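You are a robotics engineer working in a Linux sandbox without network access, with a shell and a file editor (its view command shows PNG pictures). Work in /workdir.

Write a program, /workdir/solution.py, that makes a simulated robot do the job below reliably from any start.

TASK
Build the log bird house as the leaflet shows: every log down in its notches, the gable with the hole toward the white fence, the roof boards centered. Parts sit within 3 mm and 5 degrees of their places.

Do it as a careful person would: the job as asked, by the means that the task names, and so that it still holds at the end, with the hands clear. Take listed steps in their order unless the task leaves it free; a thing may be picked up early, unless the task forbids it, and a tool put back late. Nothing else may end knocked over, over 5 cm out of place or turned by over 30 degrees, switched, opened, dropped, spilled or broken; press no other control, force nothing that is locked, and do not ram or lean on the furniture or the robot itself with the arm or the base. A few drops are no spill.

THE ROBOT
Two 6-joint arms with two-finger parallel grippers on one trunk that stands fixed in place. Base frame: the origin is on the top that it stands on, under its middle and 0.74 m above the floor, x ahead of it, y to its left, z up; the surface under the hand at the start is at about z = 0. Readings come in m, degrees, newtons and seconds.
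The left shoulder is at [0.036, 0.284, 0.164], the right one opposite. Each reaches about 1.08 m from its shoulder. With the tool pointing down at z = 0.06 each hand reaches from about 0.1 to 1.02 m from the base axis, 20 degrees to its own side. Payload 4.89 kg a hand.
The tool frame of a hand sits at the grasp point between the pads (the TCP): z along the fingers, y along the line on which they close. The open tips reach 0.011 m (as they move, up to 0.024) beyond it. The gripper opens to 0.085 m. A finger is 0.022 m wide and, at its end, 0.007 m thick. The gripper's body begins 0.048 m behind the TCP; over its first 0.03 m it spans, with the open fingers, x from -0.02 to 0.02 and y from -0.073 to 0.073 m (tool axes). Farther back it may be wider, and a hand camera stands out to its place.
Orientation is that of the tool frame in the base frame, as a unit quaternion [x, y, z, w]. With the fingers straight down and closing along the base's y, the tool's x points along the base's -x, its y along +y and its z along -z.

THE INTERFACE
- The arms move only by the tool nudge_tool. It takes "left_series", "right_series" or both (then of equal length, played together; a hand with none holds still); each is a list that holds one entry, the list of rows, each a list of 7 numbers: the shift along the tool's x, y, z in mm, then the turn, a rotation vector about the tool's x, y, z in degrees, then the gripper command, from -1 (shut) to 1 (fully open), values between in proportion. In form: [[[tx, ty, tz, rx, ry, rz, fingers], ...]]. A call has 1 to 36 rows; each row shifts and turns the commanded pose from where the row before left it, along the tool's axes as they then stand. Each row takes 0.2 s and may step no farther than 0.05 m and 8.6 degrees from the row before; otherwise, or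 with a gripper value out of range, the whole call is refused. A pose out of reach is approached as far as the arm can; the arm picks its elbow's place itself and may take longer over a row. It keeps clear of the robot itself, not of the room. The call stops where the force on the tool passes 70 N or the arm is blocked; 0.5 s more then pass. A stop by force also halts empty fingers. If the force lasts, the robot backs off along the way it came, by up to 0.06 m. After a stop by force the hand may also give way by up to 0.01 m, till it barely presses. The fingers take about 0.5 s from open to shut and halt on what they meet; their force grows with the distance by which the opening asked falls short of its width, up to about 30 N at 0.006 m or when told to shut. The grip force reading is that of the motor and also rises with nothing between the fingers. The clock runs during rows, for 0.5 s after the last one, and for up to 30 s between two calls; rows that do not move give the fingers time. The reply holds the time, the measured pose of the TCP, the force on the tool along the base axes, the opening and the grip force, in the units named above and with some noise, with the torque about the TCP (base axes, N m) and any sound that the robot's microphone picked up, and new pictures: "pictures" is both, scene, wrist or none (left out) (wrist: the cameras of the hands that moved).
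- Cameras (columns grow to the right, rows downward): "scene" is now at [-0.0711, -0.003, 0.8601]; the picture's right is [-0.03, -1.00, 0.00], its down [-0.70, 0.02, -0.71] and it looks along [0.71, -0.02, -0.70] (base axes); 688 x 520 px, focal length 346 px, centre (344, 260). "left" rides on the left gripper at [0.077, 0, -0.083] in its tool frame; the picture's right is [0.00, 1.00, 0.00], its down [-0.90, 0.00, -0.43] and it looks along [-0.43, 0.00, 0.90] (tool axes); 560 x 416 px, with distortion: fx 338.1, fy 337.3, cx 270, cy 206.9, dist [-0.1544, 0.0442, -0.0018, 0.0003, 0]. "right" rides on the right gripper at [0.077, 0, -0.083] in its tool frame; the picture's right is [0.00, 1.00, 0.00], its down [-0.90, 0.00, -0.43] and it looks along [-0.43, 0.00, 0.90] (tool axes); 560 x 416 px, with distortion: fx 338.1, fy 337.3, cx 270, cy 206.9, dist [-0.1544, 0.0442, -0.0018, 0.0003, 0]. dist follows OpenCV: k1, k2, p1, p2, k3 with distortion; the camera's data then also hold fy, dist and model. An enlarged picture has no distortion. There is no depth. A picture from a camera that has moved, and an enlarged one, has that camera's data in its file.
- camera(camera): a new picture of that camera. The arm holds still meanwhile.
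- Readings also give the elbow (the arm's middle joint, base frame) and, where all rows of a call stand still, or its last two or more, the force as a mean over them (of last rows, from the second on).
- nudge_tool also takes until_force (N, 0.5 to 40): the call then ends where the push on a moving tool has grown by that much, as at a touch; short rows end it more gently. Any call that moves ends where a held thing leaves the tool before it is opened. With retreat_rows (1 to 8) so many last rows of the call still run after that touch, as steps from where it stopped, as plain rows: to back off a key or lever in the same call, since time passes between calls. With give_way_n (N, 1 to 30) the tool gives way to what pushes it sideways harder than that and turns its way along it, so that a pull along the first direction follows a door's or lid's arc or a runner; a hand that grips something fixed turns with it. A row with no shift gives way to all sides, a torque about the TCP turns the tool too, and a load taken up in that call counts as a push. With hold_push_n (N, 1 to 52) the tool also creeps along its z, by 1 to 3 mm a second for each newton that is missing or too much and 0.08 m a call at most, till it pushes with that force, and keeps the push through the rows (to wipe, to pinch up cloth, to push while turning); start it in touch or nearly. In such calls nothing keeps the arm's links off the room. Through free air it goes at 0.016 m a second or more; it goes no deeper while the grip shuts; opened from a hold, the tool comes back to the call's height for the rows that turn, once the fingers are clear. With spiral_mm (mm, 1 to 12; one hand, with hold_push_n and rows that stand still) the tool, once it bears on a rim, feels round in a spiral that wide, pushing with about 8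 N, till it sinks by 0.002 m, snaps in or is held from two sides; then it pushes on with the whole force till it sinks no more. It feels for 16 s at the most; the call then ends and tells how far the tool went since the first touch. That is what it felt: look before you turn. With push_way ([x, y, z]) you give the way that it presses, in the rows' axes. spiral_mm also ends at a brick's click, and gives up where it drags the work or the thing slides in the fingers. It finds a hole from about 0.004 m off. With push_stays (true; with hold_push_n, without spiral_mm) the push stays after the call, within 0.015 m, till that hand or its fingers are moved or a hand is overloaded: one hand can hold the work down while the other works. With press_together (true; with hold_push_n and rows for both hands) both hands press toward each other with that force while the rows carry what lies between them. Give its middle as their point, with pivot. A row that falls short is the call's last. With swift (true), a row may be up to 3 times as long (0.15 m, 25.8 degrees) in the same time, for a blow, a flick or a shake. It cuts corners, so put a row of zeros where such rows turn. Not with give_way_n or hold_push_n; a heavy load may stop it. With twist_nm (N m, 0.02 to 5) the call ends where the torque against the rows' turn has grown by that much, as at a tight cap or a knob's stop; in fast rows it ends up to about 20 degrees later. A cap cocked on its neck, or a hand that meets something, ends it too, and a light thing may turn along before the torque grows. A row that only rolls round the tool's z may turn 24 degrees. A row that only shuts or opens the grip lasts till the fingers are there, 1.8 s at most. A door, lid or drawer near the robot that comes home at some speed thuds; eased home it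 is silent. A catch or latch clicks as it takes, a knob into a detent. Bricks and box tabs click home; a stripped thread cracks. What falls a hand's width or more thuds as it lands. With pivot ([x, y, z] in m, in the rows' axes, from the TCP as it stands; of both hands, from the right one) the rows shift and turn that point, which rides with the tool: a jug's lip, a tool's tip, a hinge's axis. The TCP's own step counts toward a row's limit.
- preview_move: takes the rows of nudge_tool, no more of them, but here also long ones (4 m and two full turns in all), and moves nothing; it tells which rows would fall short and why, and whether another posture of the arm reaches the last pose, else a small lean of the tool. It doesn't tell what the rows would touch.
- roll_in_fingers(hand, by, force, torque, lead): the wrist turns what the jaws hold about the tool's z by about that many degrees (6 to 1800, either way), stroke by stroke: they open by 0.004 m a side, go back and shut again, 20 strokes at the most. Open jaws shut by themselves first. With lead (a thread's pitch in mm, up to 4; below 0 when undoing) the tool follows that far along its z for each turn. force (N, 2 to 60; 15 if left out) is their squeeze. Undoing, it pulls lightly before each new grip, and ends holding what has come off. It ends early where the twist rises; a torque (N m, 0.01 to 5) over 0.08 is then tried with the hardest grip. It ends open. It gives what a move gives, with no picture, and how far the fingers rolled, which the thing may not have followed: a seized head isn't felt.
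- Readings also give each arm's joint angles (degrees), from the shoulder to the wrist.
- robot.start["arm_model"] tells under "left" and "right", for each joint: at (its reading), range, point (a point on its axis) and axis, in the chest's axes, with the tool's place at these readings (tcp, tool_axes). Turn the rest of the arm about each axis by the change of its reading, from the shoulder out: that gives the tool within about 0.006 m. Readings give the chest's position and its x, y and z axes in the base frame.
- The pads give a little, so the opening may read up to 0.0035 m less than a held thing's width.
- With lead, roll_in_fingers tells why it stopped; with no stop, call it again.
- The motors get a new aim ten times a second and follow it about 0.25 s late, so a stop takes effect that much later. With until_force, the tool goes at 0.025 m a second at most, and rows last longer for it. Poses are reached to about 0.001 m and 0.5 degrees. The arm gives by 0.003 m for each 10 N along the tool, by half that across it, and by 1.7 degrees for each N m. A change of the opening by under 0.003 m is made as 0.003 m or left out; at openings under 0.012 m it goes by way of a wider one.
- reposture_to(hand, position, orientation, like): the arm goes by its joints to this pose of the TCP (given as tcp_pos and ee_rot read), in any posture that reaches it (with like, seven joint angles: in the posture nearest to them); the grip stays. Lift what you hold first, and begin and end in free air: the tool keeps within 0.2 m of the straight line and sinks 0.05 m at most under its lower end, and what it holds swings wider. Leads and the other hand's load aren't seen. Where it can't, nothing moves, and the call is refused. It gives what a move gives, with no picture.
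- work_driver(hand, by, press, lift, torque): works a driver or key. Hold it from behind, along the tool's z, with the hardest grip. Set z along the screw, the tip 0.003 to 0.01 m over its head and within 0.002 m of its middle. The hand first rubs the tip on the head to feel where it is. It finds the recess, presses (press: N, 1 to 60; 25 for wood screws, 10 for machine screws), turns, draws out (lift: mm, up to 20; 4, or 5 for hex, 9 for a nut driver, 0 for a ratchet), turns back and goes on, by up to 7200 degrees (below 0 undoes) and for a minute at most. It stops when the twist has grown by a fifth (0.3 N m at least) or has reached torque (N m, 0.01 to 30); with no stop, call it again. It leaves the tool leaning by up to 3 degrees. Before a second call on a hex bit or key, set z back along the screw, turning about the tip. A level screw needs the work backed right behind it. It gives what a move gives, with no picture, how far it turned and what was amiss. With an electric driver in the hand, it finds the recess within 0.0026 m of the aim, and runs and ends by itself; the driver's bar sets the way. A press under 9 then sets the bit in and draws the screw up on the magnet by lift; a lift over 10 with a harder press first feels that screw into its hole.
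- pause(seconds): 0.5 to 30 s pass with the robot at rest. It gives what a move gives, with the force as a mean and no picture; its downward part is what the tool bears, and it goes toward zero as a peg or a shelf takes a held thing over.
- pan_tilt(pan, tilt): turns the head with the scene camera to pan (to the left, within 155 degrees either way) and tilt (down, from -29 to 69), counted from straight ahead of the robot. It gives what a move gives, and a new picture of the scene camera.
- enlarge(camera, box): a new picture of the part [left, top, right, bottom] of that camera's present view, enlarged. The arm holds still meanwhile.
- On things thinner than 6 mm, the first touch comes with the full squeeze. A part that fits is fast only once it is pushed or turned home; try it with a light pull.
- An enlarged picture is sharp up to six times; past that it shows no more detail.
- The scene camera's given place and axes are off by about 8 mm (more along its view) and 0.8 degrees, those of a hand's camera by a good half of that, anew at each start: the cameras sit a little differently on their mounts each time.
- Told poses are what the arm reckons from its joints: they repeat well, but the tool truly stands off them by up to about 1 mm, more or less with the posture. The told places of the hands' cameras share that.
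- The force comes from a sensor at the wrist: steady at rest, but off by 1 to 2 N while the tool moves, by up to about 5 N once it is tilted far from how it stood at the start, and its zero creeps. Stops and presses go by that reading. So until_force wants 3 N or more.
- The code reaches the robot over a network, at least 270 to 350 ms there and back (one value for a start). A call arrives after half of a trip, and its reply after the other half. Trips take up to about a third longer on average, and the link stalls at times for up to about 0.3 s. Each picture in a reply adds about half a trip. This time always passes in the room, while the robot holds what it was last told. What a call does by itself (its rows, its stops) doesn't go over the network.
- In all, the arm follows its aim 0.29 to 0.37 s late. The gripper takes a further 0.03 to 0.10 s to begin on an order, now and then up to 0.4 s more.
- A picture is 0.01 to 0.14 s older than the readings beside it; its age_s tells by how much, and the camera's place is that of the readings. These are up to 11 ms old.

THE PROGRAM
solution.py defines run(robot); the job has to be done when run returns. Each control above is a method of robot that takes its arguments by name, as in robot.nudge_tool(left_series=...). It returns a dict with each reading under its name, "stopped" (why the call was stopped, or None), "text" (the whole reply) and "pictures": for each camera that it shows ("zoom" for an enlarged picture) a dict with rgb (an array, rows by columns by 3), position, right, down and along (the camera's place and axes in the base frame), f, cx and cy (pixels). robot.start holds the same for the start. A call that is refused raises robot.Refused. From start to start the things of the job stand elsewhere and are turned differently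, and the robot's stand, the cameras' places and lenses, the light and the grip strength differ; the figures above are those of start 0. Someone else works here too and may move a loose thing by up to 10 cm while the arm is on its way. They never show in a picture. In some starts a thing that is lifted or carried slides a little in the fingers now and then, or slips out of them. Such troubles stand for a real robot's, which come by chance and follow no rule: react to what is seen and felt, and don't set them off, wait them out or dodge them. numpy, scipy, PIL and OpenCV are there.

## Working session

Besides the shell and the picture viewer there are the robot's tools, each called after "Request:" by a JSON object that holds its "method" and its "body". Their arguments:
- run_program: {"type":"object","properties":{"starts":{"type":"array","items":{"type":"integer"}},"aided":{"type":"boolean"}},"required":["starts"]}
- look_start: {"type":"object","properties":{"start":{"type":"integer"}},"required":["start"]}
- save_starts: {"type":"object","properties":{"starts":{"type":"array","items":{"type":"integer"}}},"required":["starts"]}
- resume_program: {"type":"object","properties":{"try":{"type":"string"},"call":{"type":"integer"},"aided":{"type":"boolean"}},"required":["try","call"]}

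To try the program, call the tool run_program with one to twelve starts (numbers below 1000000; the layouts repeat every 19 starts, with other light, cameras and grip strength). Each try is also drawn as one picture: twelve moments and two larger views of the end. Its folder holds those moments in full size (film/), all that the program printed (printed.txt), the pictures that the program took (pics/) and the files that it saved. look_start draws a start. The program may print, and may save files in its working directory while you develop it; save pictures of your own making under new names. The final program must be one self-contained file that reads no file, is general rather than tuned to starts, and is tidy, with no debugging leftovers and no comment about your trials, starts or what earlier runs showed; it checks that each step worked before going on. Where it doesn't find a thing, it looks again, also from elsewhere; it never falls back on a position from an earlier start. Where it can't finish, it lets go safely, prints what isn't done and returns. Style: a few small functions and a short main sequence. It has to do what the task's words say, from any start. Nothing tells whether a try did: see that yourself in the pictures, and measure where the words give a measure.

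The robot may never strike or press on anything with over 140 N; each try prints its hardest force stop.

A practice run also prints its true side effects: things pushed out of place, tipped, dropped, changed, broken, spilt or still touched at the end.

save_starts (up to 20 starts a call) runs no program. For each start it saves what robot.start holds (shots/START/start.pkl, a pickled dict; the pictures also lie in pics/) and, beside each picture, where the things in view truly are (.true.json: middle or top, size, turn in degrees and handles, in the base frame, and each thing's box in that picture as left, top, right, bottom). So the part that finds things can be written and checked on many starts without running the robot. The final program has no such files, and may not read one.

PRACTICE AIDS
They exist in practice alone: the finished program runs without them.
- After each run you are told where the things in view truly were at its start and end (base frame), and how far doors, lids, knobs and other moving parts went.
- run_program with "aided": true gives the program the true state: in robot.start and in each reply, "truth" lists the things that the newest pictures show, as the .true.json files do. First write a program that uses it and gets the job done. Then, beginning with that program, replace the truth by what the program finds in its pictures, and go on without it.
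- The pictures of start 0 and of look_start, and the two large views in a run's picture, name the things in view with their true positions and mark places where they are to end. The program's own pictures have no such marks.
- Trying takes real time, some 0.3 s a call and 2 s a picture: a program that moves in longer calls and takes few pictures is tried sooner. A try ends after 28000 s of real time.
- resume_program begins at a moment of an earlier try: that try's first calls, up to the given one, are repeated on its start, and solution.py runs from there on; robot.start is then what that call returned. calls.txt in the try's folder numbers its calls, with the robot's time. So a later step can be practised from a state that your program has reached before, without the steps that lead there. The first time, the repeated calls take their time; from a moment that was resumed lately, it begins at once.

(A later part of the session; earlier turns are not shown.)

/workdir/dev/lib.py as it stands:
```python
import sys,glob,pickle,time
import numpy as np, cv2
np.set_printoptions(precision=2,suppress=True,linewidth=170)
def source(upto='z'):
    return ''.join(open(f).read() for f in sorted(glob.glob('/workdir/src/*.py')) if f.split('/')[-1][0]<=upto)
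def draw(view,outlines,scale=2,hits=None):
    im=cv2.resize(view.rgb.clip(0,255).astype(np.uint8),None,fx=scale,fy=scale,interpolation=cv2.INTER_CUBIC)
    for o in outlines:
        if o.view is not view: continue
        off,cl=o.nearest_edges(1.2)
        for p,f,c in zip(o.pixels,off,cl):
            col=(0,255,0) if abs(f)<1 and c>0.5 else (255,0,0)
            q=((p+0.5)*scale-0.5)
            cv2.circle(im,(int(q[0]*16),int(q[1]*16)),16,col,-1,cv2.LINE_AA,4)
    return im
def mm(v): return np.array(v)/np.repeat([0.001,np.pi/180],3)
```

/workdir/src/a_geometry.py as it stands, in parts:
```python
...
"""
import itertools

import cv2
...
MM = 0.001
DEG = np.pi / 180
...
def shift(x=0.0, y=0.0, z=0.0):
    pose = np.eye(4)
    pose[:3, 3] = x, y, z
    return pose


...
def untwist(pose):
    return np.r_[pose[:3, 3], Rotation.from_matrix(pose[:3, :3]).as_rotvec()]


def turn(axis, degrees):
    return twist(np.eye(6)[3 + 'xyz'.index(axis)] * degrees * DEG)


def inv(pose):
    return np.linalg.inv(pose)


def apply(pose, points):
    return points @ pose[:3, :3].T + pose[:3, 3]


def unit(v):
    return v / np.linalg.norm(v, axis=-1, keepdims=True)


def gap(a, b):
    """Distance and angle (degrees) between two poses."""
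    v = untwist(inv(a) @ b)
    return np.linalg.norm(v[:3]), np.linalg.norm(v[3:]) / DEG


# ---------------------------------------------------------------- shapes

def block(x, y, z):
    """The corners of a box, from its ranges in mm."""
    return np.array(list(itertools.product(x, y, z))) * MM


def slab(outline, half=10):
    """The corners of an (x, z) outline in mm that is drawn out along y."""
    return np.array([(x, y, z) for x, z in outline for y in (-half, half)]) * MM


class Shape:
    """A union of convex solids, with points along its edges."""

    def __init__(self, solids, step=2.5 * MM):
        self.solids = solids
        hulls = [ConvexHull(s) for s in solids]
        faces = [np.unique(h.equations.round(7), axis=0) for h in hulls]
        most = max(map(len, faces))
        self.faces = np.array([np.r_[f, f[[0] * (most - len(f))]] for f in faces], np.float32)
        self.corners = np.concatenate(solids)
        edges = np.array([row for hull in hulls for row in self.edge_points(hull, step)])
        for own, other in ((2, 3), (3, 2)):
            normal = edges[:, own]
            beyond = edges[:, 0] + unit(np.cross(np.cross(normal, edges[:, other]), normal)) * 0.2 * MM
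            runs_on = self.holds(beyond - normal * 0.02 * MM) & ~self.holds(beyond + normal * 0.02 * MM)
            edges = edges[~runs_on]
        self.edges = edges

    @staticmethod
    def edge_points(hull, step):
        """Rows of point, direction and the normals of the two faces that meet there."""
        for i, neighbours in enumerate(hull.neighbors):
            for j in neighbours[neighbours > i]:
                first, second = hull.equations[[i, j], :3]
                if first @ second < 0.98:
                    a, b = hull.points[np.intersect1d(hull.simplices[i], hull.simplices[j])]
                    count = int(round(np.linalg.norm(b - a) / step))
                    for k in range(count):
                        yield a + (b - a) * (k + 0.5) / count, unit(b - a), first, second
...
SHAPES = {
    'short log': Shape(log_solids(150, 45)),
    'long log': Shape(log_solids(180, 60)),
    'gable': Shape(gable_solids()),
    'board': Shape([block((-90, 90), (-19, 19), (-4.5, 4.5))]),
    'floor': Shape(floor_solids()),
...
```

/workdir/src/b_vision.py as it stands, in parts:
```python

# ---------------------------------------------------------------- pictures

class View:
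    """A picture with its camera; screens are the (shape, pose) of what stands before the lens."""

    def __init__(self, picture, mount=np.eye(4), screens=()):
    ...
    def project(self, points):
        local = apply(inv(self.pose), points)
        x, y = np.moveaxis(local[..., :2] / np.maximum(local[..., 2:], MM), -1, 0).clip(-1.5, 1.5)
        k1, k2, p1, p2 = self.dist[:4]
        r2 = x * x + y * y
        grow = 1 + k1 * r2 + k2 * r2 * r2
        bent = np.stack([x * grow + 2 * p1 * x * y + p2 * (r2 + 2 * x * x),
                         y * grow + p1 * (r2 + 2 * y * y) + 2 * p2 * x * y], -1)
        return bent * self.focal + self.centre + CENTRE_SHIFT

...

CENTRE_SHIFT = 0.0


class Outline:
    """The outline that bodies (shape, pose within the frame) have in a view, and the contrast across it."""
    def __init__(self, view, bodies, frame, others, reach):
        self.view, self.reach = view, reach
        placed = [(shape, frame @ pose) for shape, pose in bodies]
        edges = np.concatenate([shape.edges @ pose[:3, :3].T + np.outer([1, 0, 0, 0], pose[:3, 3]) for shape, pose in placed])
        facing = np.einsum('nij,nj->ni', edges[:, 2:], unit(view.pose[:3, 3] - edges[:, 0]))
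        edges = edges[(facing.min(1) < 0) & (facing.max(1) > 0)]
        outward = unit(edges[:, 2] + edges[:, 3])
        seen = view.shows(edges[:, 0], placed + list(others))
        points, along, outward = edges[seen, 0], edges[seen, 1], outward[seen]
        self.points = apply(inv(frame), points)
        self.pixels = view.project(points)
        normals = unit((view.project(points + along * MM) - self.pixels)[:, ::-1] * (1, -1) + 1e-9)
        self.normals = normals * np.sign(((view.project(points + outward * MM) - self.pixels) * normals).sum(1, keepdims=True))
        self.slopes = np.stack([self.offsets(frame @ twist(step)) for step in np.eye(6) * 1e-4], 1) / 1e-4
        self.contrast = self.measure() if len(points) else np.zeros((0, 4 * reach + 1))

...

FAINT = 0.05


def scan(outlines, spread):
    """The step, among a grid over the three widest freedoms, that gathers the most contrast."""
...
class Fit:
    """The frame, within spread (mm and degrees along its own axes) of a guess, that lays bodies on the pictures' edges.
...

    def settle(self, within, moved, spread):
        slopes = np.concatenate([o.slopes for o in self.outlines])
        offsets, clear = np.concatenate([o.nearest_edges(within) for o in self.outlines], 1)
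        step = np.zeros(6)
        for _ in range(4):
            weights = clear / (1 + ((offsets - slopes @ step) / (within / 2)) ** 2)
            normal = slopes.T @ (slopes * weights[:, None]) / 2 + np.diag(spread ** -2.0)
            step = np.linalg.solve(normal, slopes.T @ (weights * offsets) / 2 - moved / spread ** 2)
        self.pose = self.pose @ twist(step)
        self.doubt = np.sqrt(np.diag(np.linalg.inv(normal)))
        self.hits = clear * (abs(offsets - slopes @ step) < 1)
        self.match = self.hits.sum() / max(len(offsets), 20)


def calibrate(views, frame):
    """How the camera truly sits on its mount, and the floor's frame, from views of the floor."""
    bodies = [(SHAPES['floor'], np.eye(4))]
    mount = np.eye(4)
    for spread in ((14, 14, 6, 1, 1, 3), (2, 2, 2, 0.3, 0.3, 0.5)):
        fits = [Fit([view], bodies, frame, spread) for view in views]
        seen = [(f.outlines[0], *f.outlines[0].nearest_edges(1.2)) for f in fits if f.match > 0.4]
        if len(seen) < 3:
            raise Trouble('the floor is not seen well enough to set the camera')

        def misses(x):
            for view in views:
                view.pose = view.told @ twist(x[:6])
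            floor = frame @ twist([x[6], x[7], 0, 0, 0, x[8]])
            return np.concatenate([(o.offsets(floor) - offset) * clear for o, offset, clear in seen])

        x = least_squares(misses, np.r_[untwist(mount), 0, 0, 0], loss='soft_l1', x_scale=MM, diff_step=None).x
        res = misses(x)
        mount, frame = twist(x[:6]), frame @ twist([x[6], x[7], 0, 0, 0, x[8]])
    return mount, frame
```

```bash
cd /workdir; python3 - <<'E'
import re
s=open('src/a_geometry.py').read()
head=s[:s.index('# ---------------------------------------------------------------- shapes')]
head=head.replace('''def unit(v):''','''def moved(frame, bodies):
    """Bodies are pairs of a shape and its pose."""
    return [(shape, frame @ pose) for shape, pose in bodies]


def unit(v):''')
new='''# ---------------------------------------------------------------- shapes

def block(x, y, z):
    """The corners of a box, from its ranges in mm."""
    return np.array(list(itertools.product(x, y, z))) * MM


def slab(outline):
    """The corners of an (x, z) outline in mm that is as thick as a log."""
    return np.array([(x, y, z) for x, z in outline for y in (-10, 10)]) * MM


class Shape:
    """A union of convex solids, with points along its edges and with boxes around it."""

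    def __init__(self, solids, step=2.5 * MM, one_box=True):
        self.solids, self.step = solids, step
        groups = [np.concatenate(solids)] if one_box else solids
        self.boxes = [((g.max(0) + g.min(0)) / 2, np.ptp(g, axis=0) / 2) for g in groups]

    @functools.cached_property
    def faces(self):
        faces = [np.unique(ConvexHull(s).equations.round(7), axis=0) for s in self.solids]
        most = max(map(len, faces))
        return np.array([np.r_[f, f[[0] * (most - len(f))]] for f in faces], np.float32)

    @functools.cached_property
    def edges(self):
        """Rows of a point, the edge's direction and the normals of the two faces that meet there."""
        edges = np.array([row for solid in self.solids for row in self.edge_points(ConvexHull(solid))])
        for own, other in ((2, 3), (3, 2)):
            normal = edges[:, own]
            beyond = edges[:, 0] + unit(np.cross(np.cross(normal, edges[:, other]), normal)) * 0.2 * MM
            runs_on = self.holds(beyond - normal * 0.02 * MM) & ~self.holds(beyond + normal * 0.02 * MM)
            edges = edges[~runs_on]
        return edges

    @functools.cached_property
    def skin(self):
        """Points on the boxes, about a centimetre apart."""
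        points = []
        for middle, half in self.boxes:
            grid = np.array(list(itertools.product(*[np.linspace(-1, 1, 2 + int(h / 0.007)) for h in half])))
            points.append(middle + half * grid[abs(grid).max(1) == 1])
        return np.concatenate(points)

    def edge_points(self, hull):
        for i, neighbours in enumerate(hull.neighbors):
            for j in neighbours[neighbours > i]:
                first, second = hull.equations[[i, j], :3]
                if first @ second < 0.98:
                    a, b = hull.points[np.intersect1d(hull.simplices[i], hull.simplices[j])]
                    count = int(round(np.linalg.norm(b - a) / self.step))
                    for k in range(count):
                        yield a + (b - a) * (k + 0.5) / count, unit(b - a), first, second

    def heights(self, points):
        return np.tensordot(points.astype(np.float32), self.faces[..., :3], (-1, -1)) + self.faces[..., 3]

    def holds(self, points):
        return (self.heights(points).max(-1) < 0).any(-1)

    def hides(self, points, eye):
        """Which points lie behind the shape, seen from the eye."""
        near, far = self.heights(points) + 0.05 * MM, self.heights(eye)
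        share = near / (near - far + 1e-12)
        enter = np.where(near > 0, np.where(far < 0, share, 2), 0).max(-1)
        leave = np.where(far > 0, np.where(near < 0, share, -1), 1).min(-1)
        return (enter < leave).any(-1)


def log_shape(length, notch, bottom=-11):
    """An eight-sided log along x, with a notch above and below near either end."""
    def piece(*rings):
        return np.array([(x, sy * y, max(sz * z, bottom)) for x, ring in rings for y, z in ring
                         for sy in (-1, 1) for sz in (-1, 1)]) * MM

    full, eased, neck = [(10, 5.9), (5, 10.8)], [(10, 4.9), (5, 9.8)], [(10, 4.8), (9.2, 5.5)]
    inner, outer, end = notch - 10.6, notch + 10.6, length / 2
    solids = [piece((-inner, eased), (1 - inner, full), (inner - 1, full), (inner, eased))]
    for s in (-1, 1):
        solids.append(piece((s * inner, neck), (s * outer, neck)))
        solids.append(piece((s * outer, eased), (s * (outer + 1), full), (s * (end - 1), full), (s * end, eased)))
    return Shape(solids)


def gable_shape():
    """A gable along x; the origin is in the middle of its base."""
    def roof(x):
        return x, EAVE[1] + (EAVE[0] - x) * np.tan(PITCH * DEG)

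    half = [[(84, 0), (84, 18.9), (78.3, 18.9), EAVE, (EAVE[0], 0)],
            [(EAVE[0], 0), EAVE, roof(55.6), (55.6, 0)],
            [(55.6, 5.4), roof(55.6), roof(34.4), (34.4, 5.4)],
            [(34.4, 0), roof(34.4), roof(11.6), (10.6, 60.5), (10.6, 0)]]
    middle = slab([(-10.6, 0), (10.6, 0), (10.6, RIDGE_SEAT), (-10.6, RIDGE_SEAT)])
    return Shape([middle] + [slab([(s * x, z) for x, z in outline]) for outline in half for s in (-1, 1)], one_box=False)


def fence_shape():
    posts = [block((125.5, 130.5), (y - 2.5, y + 2.5), (20, 38)) for y in range(-75, 76, 25)]
    return Shape([block((125, 131), (-80, 80), (38, 43))] + posts)


EAVE, PITCH, RIDGE_SEAT = (73.9, 12.9), 38.0, 55.5
SHORT, LONG, GABLE = log_shape(150, 45), log_shape(180, 60), gable_shape()
BOARD = Shape([block((-90, 90), (-19, 19), (-4.5, 4.5))])

# The floor's origin is under the middle of the house, and its x points to the fence.
FLOOR = [(Shape([block((-100, 135), (-90, 90), (0, 20))]), shift()), (fence_shape(), shift())]
FLOOR += [(log_shape(180, 60, bottom=0), shift(0, y * MM, 20 * MM)) for y in (-45, 45)]

# A stand's origin is under the middle of its card's lower edge, and the card leans toward its x.
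STAND = [(Shape([block((0, 5), (-208, 208), (0, 306))], 8 * MM), shift(z=3 * MM) @ turn('y', 30)),
         (Shape([block((0, 195), (-208, 208), (0, 3))], 8 * MM), shift())]
TABLE = [(Shape([block((-500, 1500), (-1500, 1500), (-500, 0))]), shift())]
'''
head=head.replace('import itertools\n','import functools\nimport itertools\n')
open('src/a_geometry.py','w').write(head+new)
v=open('src/b_vision.py').read()
v=v.replace(' + CENTRE_SHIFT','').replace('''CENTRE_SHIFT = 0.0


''','').replace('''FAINT = 0.05


''','').replace('''# ---------------------------------------------------------------- pictures
''','''# ---------------------------------------------------------------- pictures

FAINT = 0.05

''').replace("        res = misses(x)\n","").replace("    bodies = [(SHAPES['floor'], np.eye(4))]\n","").replace("Fit([view], bodies, frame, spread)","Fit([view], FLOOR, frame, spread)").replace(", diff_step=None","")
v=v.replace("placed = [(shape, frame @ pose) for shape, pose in bodies]","placed = moved(frame, bodies)").replace("def settle(self, within, moved, spread)","def settle(self, within, strayed, spread)").replace("- moved / spread","- strayed / spread")
open('src/b_vision.py','w').write(v)
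E
cat > src/c_robot.py <<'E'


# ---------------------------------------------------------------- the robot's build

SIDES = {'left': 1, 'right': -1}
WIDE_OPEN = 0.085
DOWN = np.diag([-1.0, 1.0, -1.0, 1.0])
LENS = shift(0.077, 0, -0.083) @ turn('y', -25.5) @ turn('z', 90)
WRIST, UPPER_ARM, FOREARM = 0.242, 0.425, 0.392
UP = np.array([0.0, 0.0, 1.0])
PLENTY = 0.03

PALM = Shape([block((-20, 20), (-73, 73), (-90, -48)), block((-55, -30), (-18, 18), (-127, -88)),
              block((35, 102), (-18, 18), (-125, -78))], one_box=False)


def fingertip(width):
    """How far the tips reach beyond the tool's origin."""
    return np.sqrt(0.057 ** 2 - (width / 2 - 0.0055) ** 2) - 0.0327


@functools.lru_cache(None)
def fingers(millimetres, spare=0):
    half, tip = millimetres / 2, fingertip(millimetres * MM) / MM
    pads = [block((-11 - spare, 11 + spare), (s * (half - spare / 2), s * (half + 8 + spare)), (tip - 38, tip + spare))
            for s in (-1, 1)]
    knuckles = [block((-15 - spare, 15 + spare), (s * half, s * (half + 31)), (-48, tip - 36)) for s in (-1, 1)]
    return Shape(pads + knuckles, one_box=False)


def arm_axes(side, place, way):
    """The arm's base and wrist, and its directions ahead, inward and along the wrist, for a tool's place and z."""
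    s = SIDES[side]
    base, wrist = np.array([0.06, 0.42 * s, 0.164]), place - WRIST * way
    x, y, _ = (wrist - base).T
    heading = np.arctan2(y, x) + s * np.arcsin(np.minimum(0.134 / np.hypot(x, y), 1))
    ahead = np.column_stack([np.cos(heading), np.sin(heading), 0 * x])
    leftward = np.cross(UP, ahead)
    return base, wrist, ahead, -s * leftward, unit(np.cross(way, leftward))


def rolls(side, poses):
    """The angle of the last joint."""
    x, z = poses[:, :3, 0], poses[:, :3, 2]
    along = arm_axes(side, poses[:, :3, 3], z)[4]
    return np.arctan2((x * np.cross(z, along)).sum(1), -(x * along).sum(1))


def links(side, poses):
    """The arm's links as capsules (from, to, radius) for tool poses, and which of these it reaches with ease."""
    z = poses[:, :3, 2]
    base, wrist, ahead, inward, along = arm_axes(side, poses[:, :3, 3], z)
    hinge = wrist - 0.1 * along
    out, up = ((hinge - base) * ahead).sum(1), hinge[:, 2] - base[2]
    span = np.hypot(out, up)
    lean = np.arctan2(out, up) - np.arccos(np.minimum((UPPER_ARM ** 2 + span ** 2 - FOREARM ** 2) / (2 * UPPER_ARM * span), 1))
    upper = ahead * np.sin(lean)[:, None] + UP * np.cos(lean)[:, None]
    shoulder = base + 0.138 * inward
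    elbow = base + 0.007 * inward + UPPER_ARM * upper
    capsules = [(shoulder, shoulder + 0.4 * upper, 0.05), (elbow + 0.02 * inward, elbow + 0.14 * inward, 0.055),
                (elbow, hinge - 0.127 * inward, 0.038), (hinge - 0.147 * inward, hinge, 0.04),
                (hinge - 0.01 * along, wrist + 0.01 * along, 0.04), (wrist - 0.02 * z, wrist + 0.117 * z, 0.04)]
    easy = (span > 0.3) & (span < 0.808) & (abs(rolls(side, poses)) < 168 * DEG) & (abs((z * inward).sum(1)) < 0.93)
    return capsules, easy & (along[:, 2] > -0.8) & ((along * ahead).sum(1) > -0.1)


def blend(side, a, b, shares):
    """Poses on the way from a to b; the last joint turns evenly and so stays in its range."""
    ends = np.array([a, b])
    weights = np.column_stack([1 - shares, shares])
    place, z, roll = weights @ ends[:, :3, 3], unit(weights @ ends[:, :3, 2]), weights @ rolls(side, ends)[:, None]
    along = arm_axes(side, place, z)[4]
    x = np.sin(roll) * np.cross(z, along) - np.cos(roll) * along
    poses = np.tile(np.eye(4), (len(shares), 1, 1))
    poses[:, :3] = np.stack([x, np.cross(z, x), z, place], -1)
    return poses


# ---------------------------------------------------------------- clearances

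def boxes_of(bodies):
    """Obstacles are rounded boxes: the way into their frame, their half sizes and their rounding."""
    return [(inv(pose @ shift(*middle)), half, 0.0) for shape, pose in bodies for middle, half in shape.boxes]


def capsule_box(a, b, radius):
    pose = shift(*(a + b) / 2)
    pose[:3, :3] = np.linalg.svd((b - a)[None])[2].T
    return inv(pose), np.array([np.linalg.norm(b - a) / 2, 0, 0]), radius


def clearance(clouds, boxes):
    """For each cloud of points its least distance from the boxes, up to a distance that is plenty."""
    def distance(points, back, half, radius):
        x, y, z = np.moveaxis(abs(apply(back, points)) - half, -1, 0)
        return np.sqrt(x.clip(0) ** 2 + y.clip(0) ** 2 + z.clip(0) ** 2) + np.maximum(x, np.maximum(y, z)).clip(None, 0) - radius

    middles = clouds.mean(1)
    sizes = np.linalg.norm(clouds - middles[:, None], axis=-1).max(1)
    least = np.full(len(clouds), PLENTY + 0.06)
    for box in boxes:
        near = np.flatnonzero(distance(middles, *box) - sizes < least)
        if len(near):
            least[near] = np.minimum(least[near], distance(clouds[near], *box).min(1))
    return least


def shape_clearance(shape, poses, boxes):
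    return clearance(shape.skin @ poses[:, :3, :3].transpose(0, 2, 1) + poses[:, None, :3, 3], boxes)


def arm_clearance(side, poses, boxes):
    """The room that is left around the arm and the palm, beyond what they need; below zero where out of reach."""
    capsules, easy = links(side, poses)
    room = np.where(easy, PLENTY, -1.0)
    for a, b, radius in capsules:
        left = room > 0
        shares = np.linspace(0, 1, 2 + int(np.linalg.norm(b[0] - a[0]) / 0.02))[:, None]
        points = a[left, None] + (b - a)[left, None] * shares
        room[left] = np.minimum(room[left], clearance(points, boxes) - radius - 0.008)
    left = room > 0
    room[left] = np.minimum(room[left], shape_clearance(PALM, poses[left], boxes) - 0.007)
    return room
E
cat > src/d_arm.py <<'E'


# ---------------------------------------------------------------- an arm

class Arm:
    """One arm: its moves, its camera and what it holds."""

    def __init__(self, robot, side):
        self.robot, self.side = robot, side
        self.mount = np.eye(4)
        self.asked = WIDE_OPEN
        self.part = self.hold = None
        self.read(robot.start)
        self.pose = self.measured

    def read(self, reply):
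        self.measured = shift(*reply[self.side + '_tcp_pos'])
        self.measured[:3, :3] = Rotation.from_quat(reply[self.side + '_ee_rot']).as_matrix()
        self.width = reply[self.side + '_gripper_width']
        self.force = np.array(reply[self.side + '_contact_force'])

    def play(self, poses, **options):
        """Runs through the poses, one to a row. Tells why it stopped short, if it did."""
        for first in range(0, len(poses), 36):
            rows = []
            for pose in poses[first:first + 36]:
                step = untwist(inv(self.pose) @ pose) / np.repeat([MM, DEG], 3)
                rows.append([*map(float, step), 2 * self.asked / WIDE_OPEN - 1])
                self.pose = pose
            reply = self.robot.nudge_tool(**{self.side + '_series': [rows]}, pictures='none', **options)
            self.read(reply)
            if reply['stopped']:
                self.pose = self.measured
                return reply['stopped']
        return None

    def rows_to(self, start, goal, pace=1.0):
        """Poses from start to goal that begin and end gently."""
        fine = blend(self.side, start, goal, np.linspace(0, 1, 13))
        steps = np.array([gap(a, b) for a, b in zip(fine, fine[1:])]) / (0.045 * pace, 8.0)
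        count = int(np.ceil(12 * steps.max() + 1.05))
        weights = np.minimum(1, 0.15 + 0.5 * np.minimum(np.arange(count), np.arange(count)[::-1]) + 0.15)
        weights = np.r_[0.3, 0.7, np.ones(max(0, count - 3)), 0.7, 0.3] if count > 2 else np.ones(count)
        return list(blend(self.side, start, goal, np.cumsum(weights) / weights.sum()))

    def follow(self, *goals, pace=1.0):
        stops = [self.pose, *goals]
        return self.play([pose for a, b in zip(stops, stops[1:]) for pose in self.rows_to(a, b, pace)])

    def grip(self, opening):
        self.asked = min(opening, WIDE_OPEN)
        self.play([self.pose])

    def hand(self, spare=0):
        return [(fingers(round(self.width / MM), spare), self.pose), (PALM, self.pose)]

    def look(self):
        picture = self.robot.camera(camera=self.side)['pictures'][self.side]
        view = View(picture, self.mount)
        self.pose = view.told @ inv(LENS)
        view.screens = self.hand(spare=3)
        view.side = self.side
        return view
E
cat > dev/hook.py <<'E'


# ---------------------------------------------------------------- dev only
import pickle as _pickle


class _Recorder:
    def __init__(self, robot):
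        self._robot, self.start, self.Refused = robot, robot.start, robot.Refused
        self._file = open('log.pkl', 'wb')
        self._n = 0
        self._save('start', {}, robot.start)

    def _save(self, name, args, reply):
        slim = dict(reply)
        slim['pictures'] = {c: {k: v for k, v in p.items() if k != 'rgb'} for c, p in reply.get('pictures', {}).items()}
        _pickle.dump((name, args, slim), self._file)
        self._file.flush()

    def __getattr__(self, name):
        def call(**args):
            reply = getattr(self._robot, name)(**args)
            self._n += 1
            self._save(name, args, reply)
            text = reply.get('text', '')
            odd = [l for l in text.split('\n') if any(w in l for w in ('leant', 'stopped', 'thud', 'sound', 'short', 'heard'))]
            if odd:
                print('  [call %d t=%s] %s' % (self._n, reply.get('t'), ' | '.join(odd)))
            return reply
        return call


_run = run


def run(robot):
    np.set_printoptions(precision=2, suppress=True, linewidth=170)
    _run(_Recorder(robot))
E
cat > dev/survey0.py <<'E'


def tool(x, y, z, yaw=0, tilt=0):
    return shift(x, y, z) @ turn('z', yaw) @ turn('y', tilt) @ DOWN


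def run(robot):
    arms = [Arm(robot, side) for side in SIDES]
    for arm in arms:
        s = SIDES[arm.side]
        arm.follow(shift(z=0.42 - arm.pose[2, 3]) @ arm.pose, tool(0.5, 0.4 * s, 0.42))
    for arm in arms:
        s = SIDES[arm.side]
        arm.asked = 0
        for k, pose in enumerate([tool(0.6, 0.42 * s, 0.42), tool(0.68, 0.12 * s, 0.38, 0, 5), tool(0.73, 0.2 * s, 0.36, -90 * s, 10), tool(0.74, 0.46 * s, 0.38, -90 * s, 10),
                     tool(0.36, 0.3 * s, 0.45, -90 * s, -10)]):
            arm.follow(pose)
            a = arm.look().told
            if k in (1, 4):
                for i in range(2):
                    b = arm.look().told
                    print(arm.side, k, untwist(inv(a) @ b) / np.repeat([MM, DEG], 3))
                    a = b
        arm.follow(tool(0.5, 0.4 * s, 0.42))
E
cat > dev/build.py <<'E'
import sys,glob
parts=sys.argv[1:]
src=sorted(glob.glob('/workdir/src/*.py'))
if parts and len(parts[0])==1: src=[f for f in src if f.split('/')[-1][0]<=parts[0]]; parts=parts[1:]
open('/workdir/solution.py','w').write(''.join(open(f).read() for f in src+['/workdir/dev/%s.py'%p for p in parts]))
E
python3 dev/build.py d survey0 hook; python3 - <<'E'
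import sys; sys.path.insert(0,'/workdir/dev')
from lib import *
exec(source('d')+open('/workdir/dev/survey0.py').read())
print(mm(untwist(LENS)))
for side,s in SIDES.items():
  P=np.array([tool(0.6, 0.42 * s, 0.42), tool(0.68, 0.12 * s, 0.38, 0, 5), tool(0.73, 0.2 * s, 0.36, -90 * s, 10), tool(0.74, 0.46 * s, 0.38, -90 * s, 10),tool(0.36, 0.3 * s, 0.45, -90 * s, -10),tool(.5,.4*s,.42)])
  print(rolls(side,P)/DEG, links(side,P)[1])
  for yc in(-.09,0,.09):
    B=boxes_of(moved(shift(0.085,yc),STAND)+moved(shift(0.6,yc)@turn('z',180),STAND)+TABLE)
    print(yc,[round(arm_clearance(side,blend(side,a,b,np.linspace(0,1,20)),B).min()*1000) for a,b in zip(P,P[1:])])
  print(abs(blend(side,P[1],P[2],np.array([0,1.]))-P[1:3]).max())
# joint check against readings
T=tool(0.78,0.03,0.1,0,0); T=tool(0.78,0.08,0.1,-90,-30)
c,e=links('left',T[None]); print(rolls('left',T[None])/DEG,c[1][0],np.degrees(np.arccos(unit(c[0][1]-c[0][0])[0,2])))
E
```

```text
[ 77.     0.   -83.   -20.   -20.    88.38]
[ -14.37   14.11  -79.22 -101.36 -101.21  -15.11] [ True  True  True  True  True  True]
-0.09 [27, 27, 27, 27, 27]
0 [27, 27, 27, 27, 27]
0.09 [14, 27, 21, 21, 13]
1.1581323435635272e-16
[ 14.37 -14.11  79.22 101.36 101.21  15.11] [ True  True  True  True  True  True]
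-0.09 [14, 27, 21, 21, 13]
0 [27, 27, 27, 27, 27]
0.09 [27, 27, 27, 27, 27]
1.1581323435635272e-16
[-82.32] [[0.34 0.36 0.48]] 42.82715950451261
```

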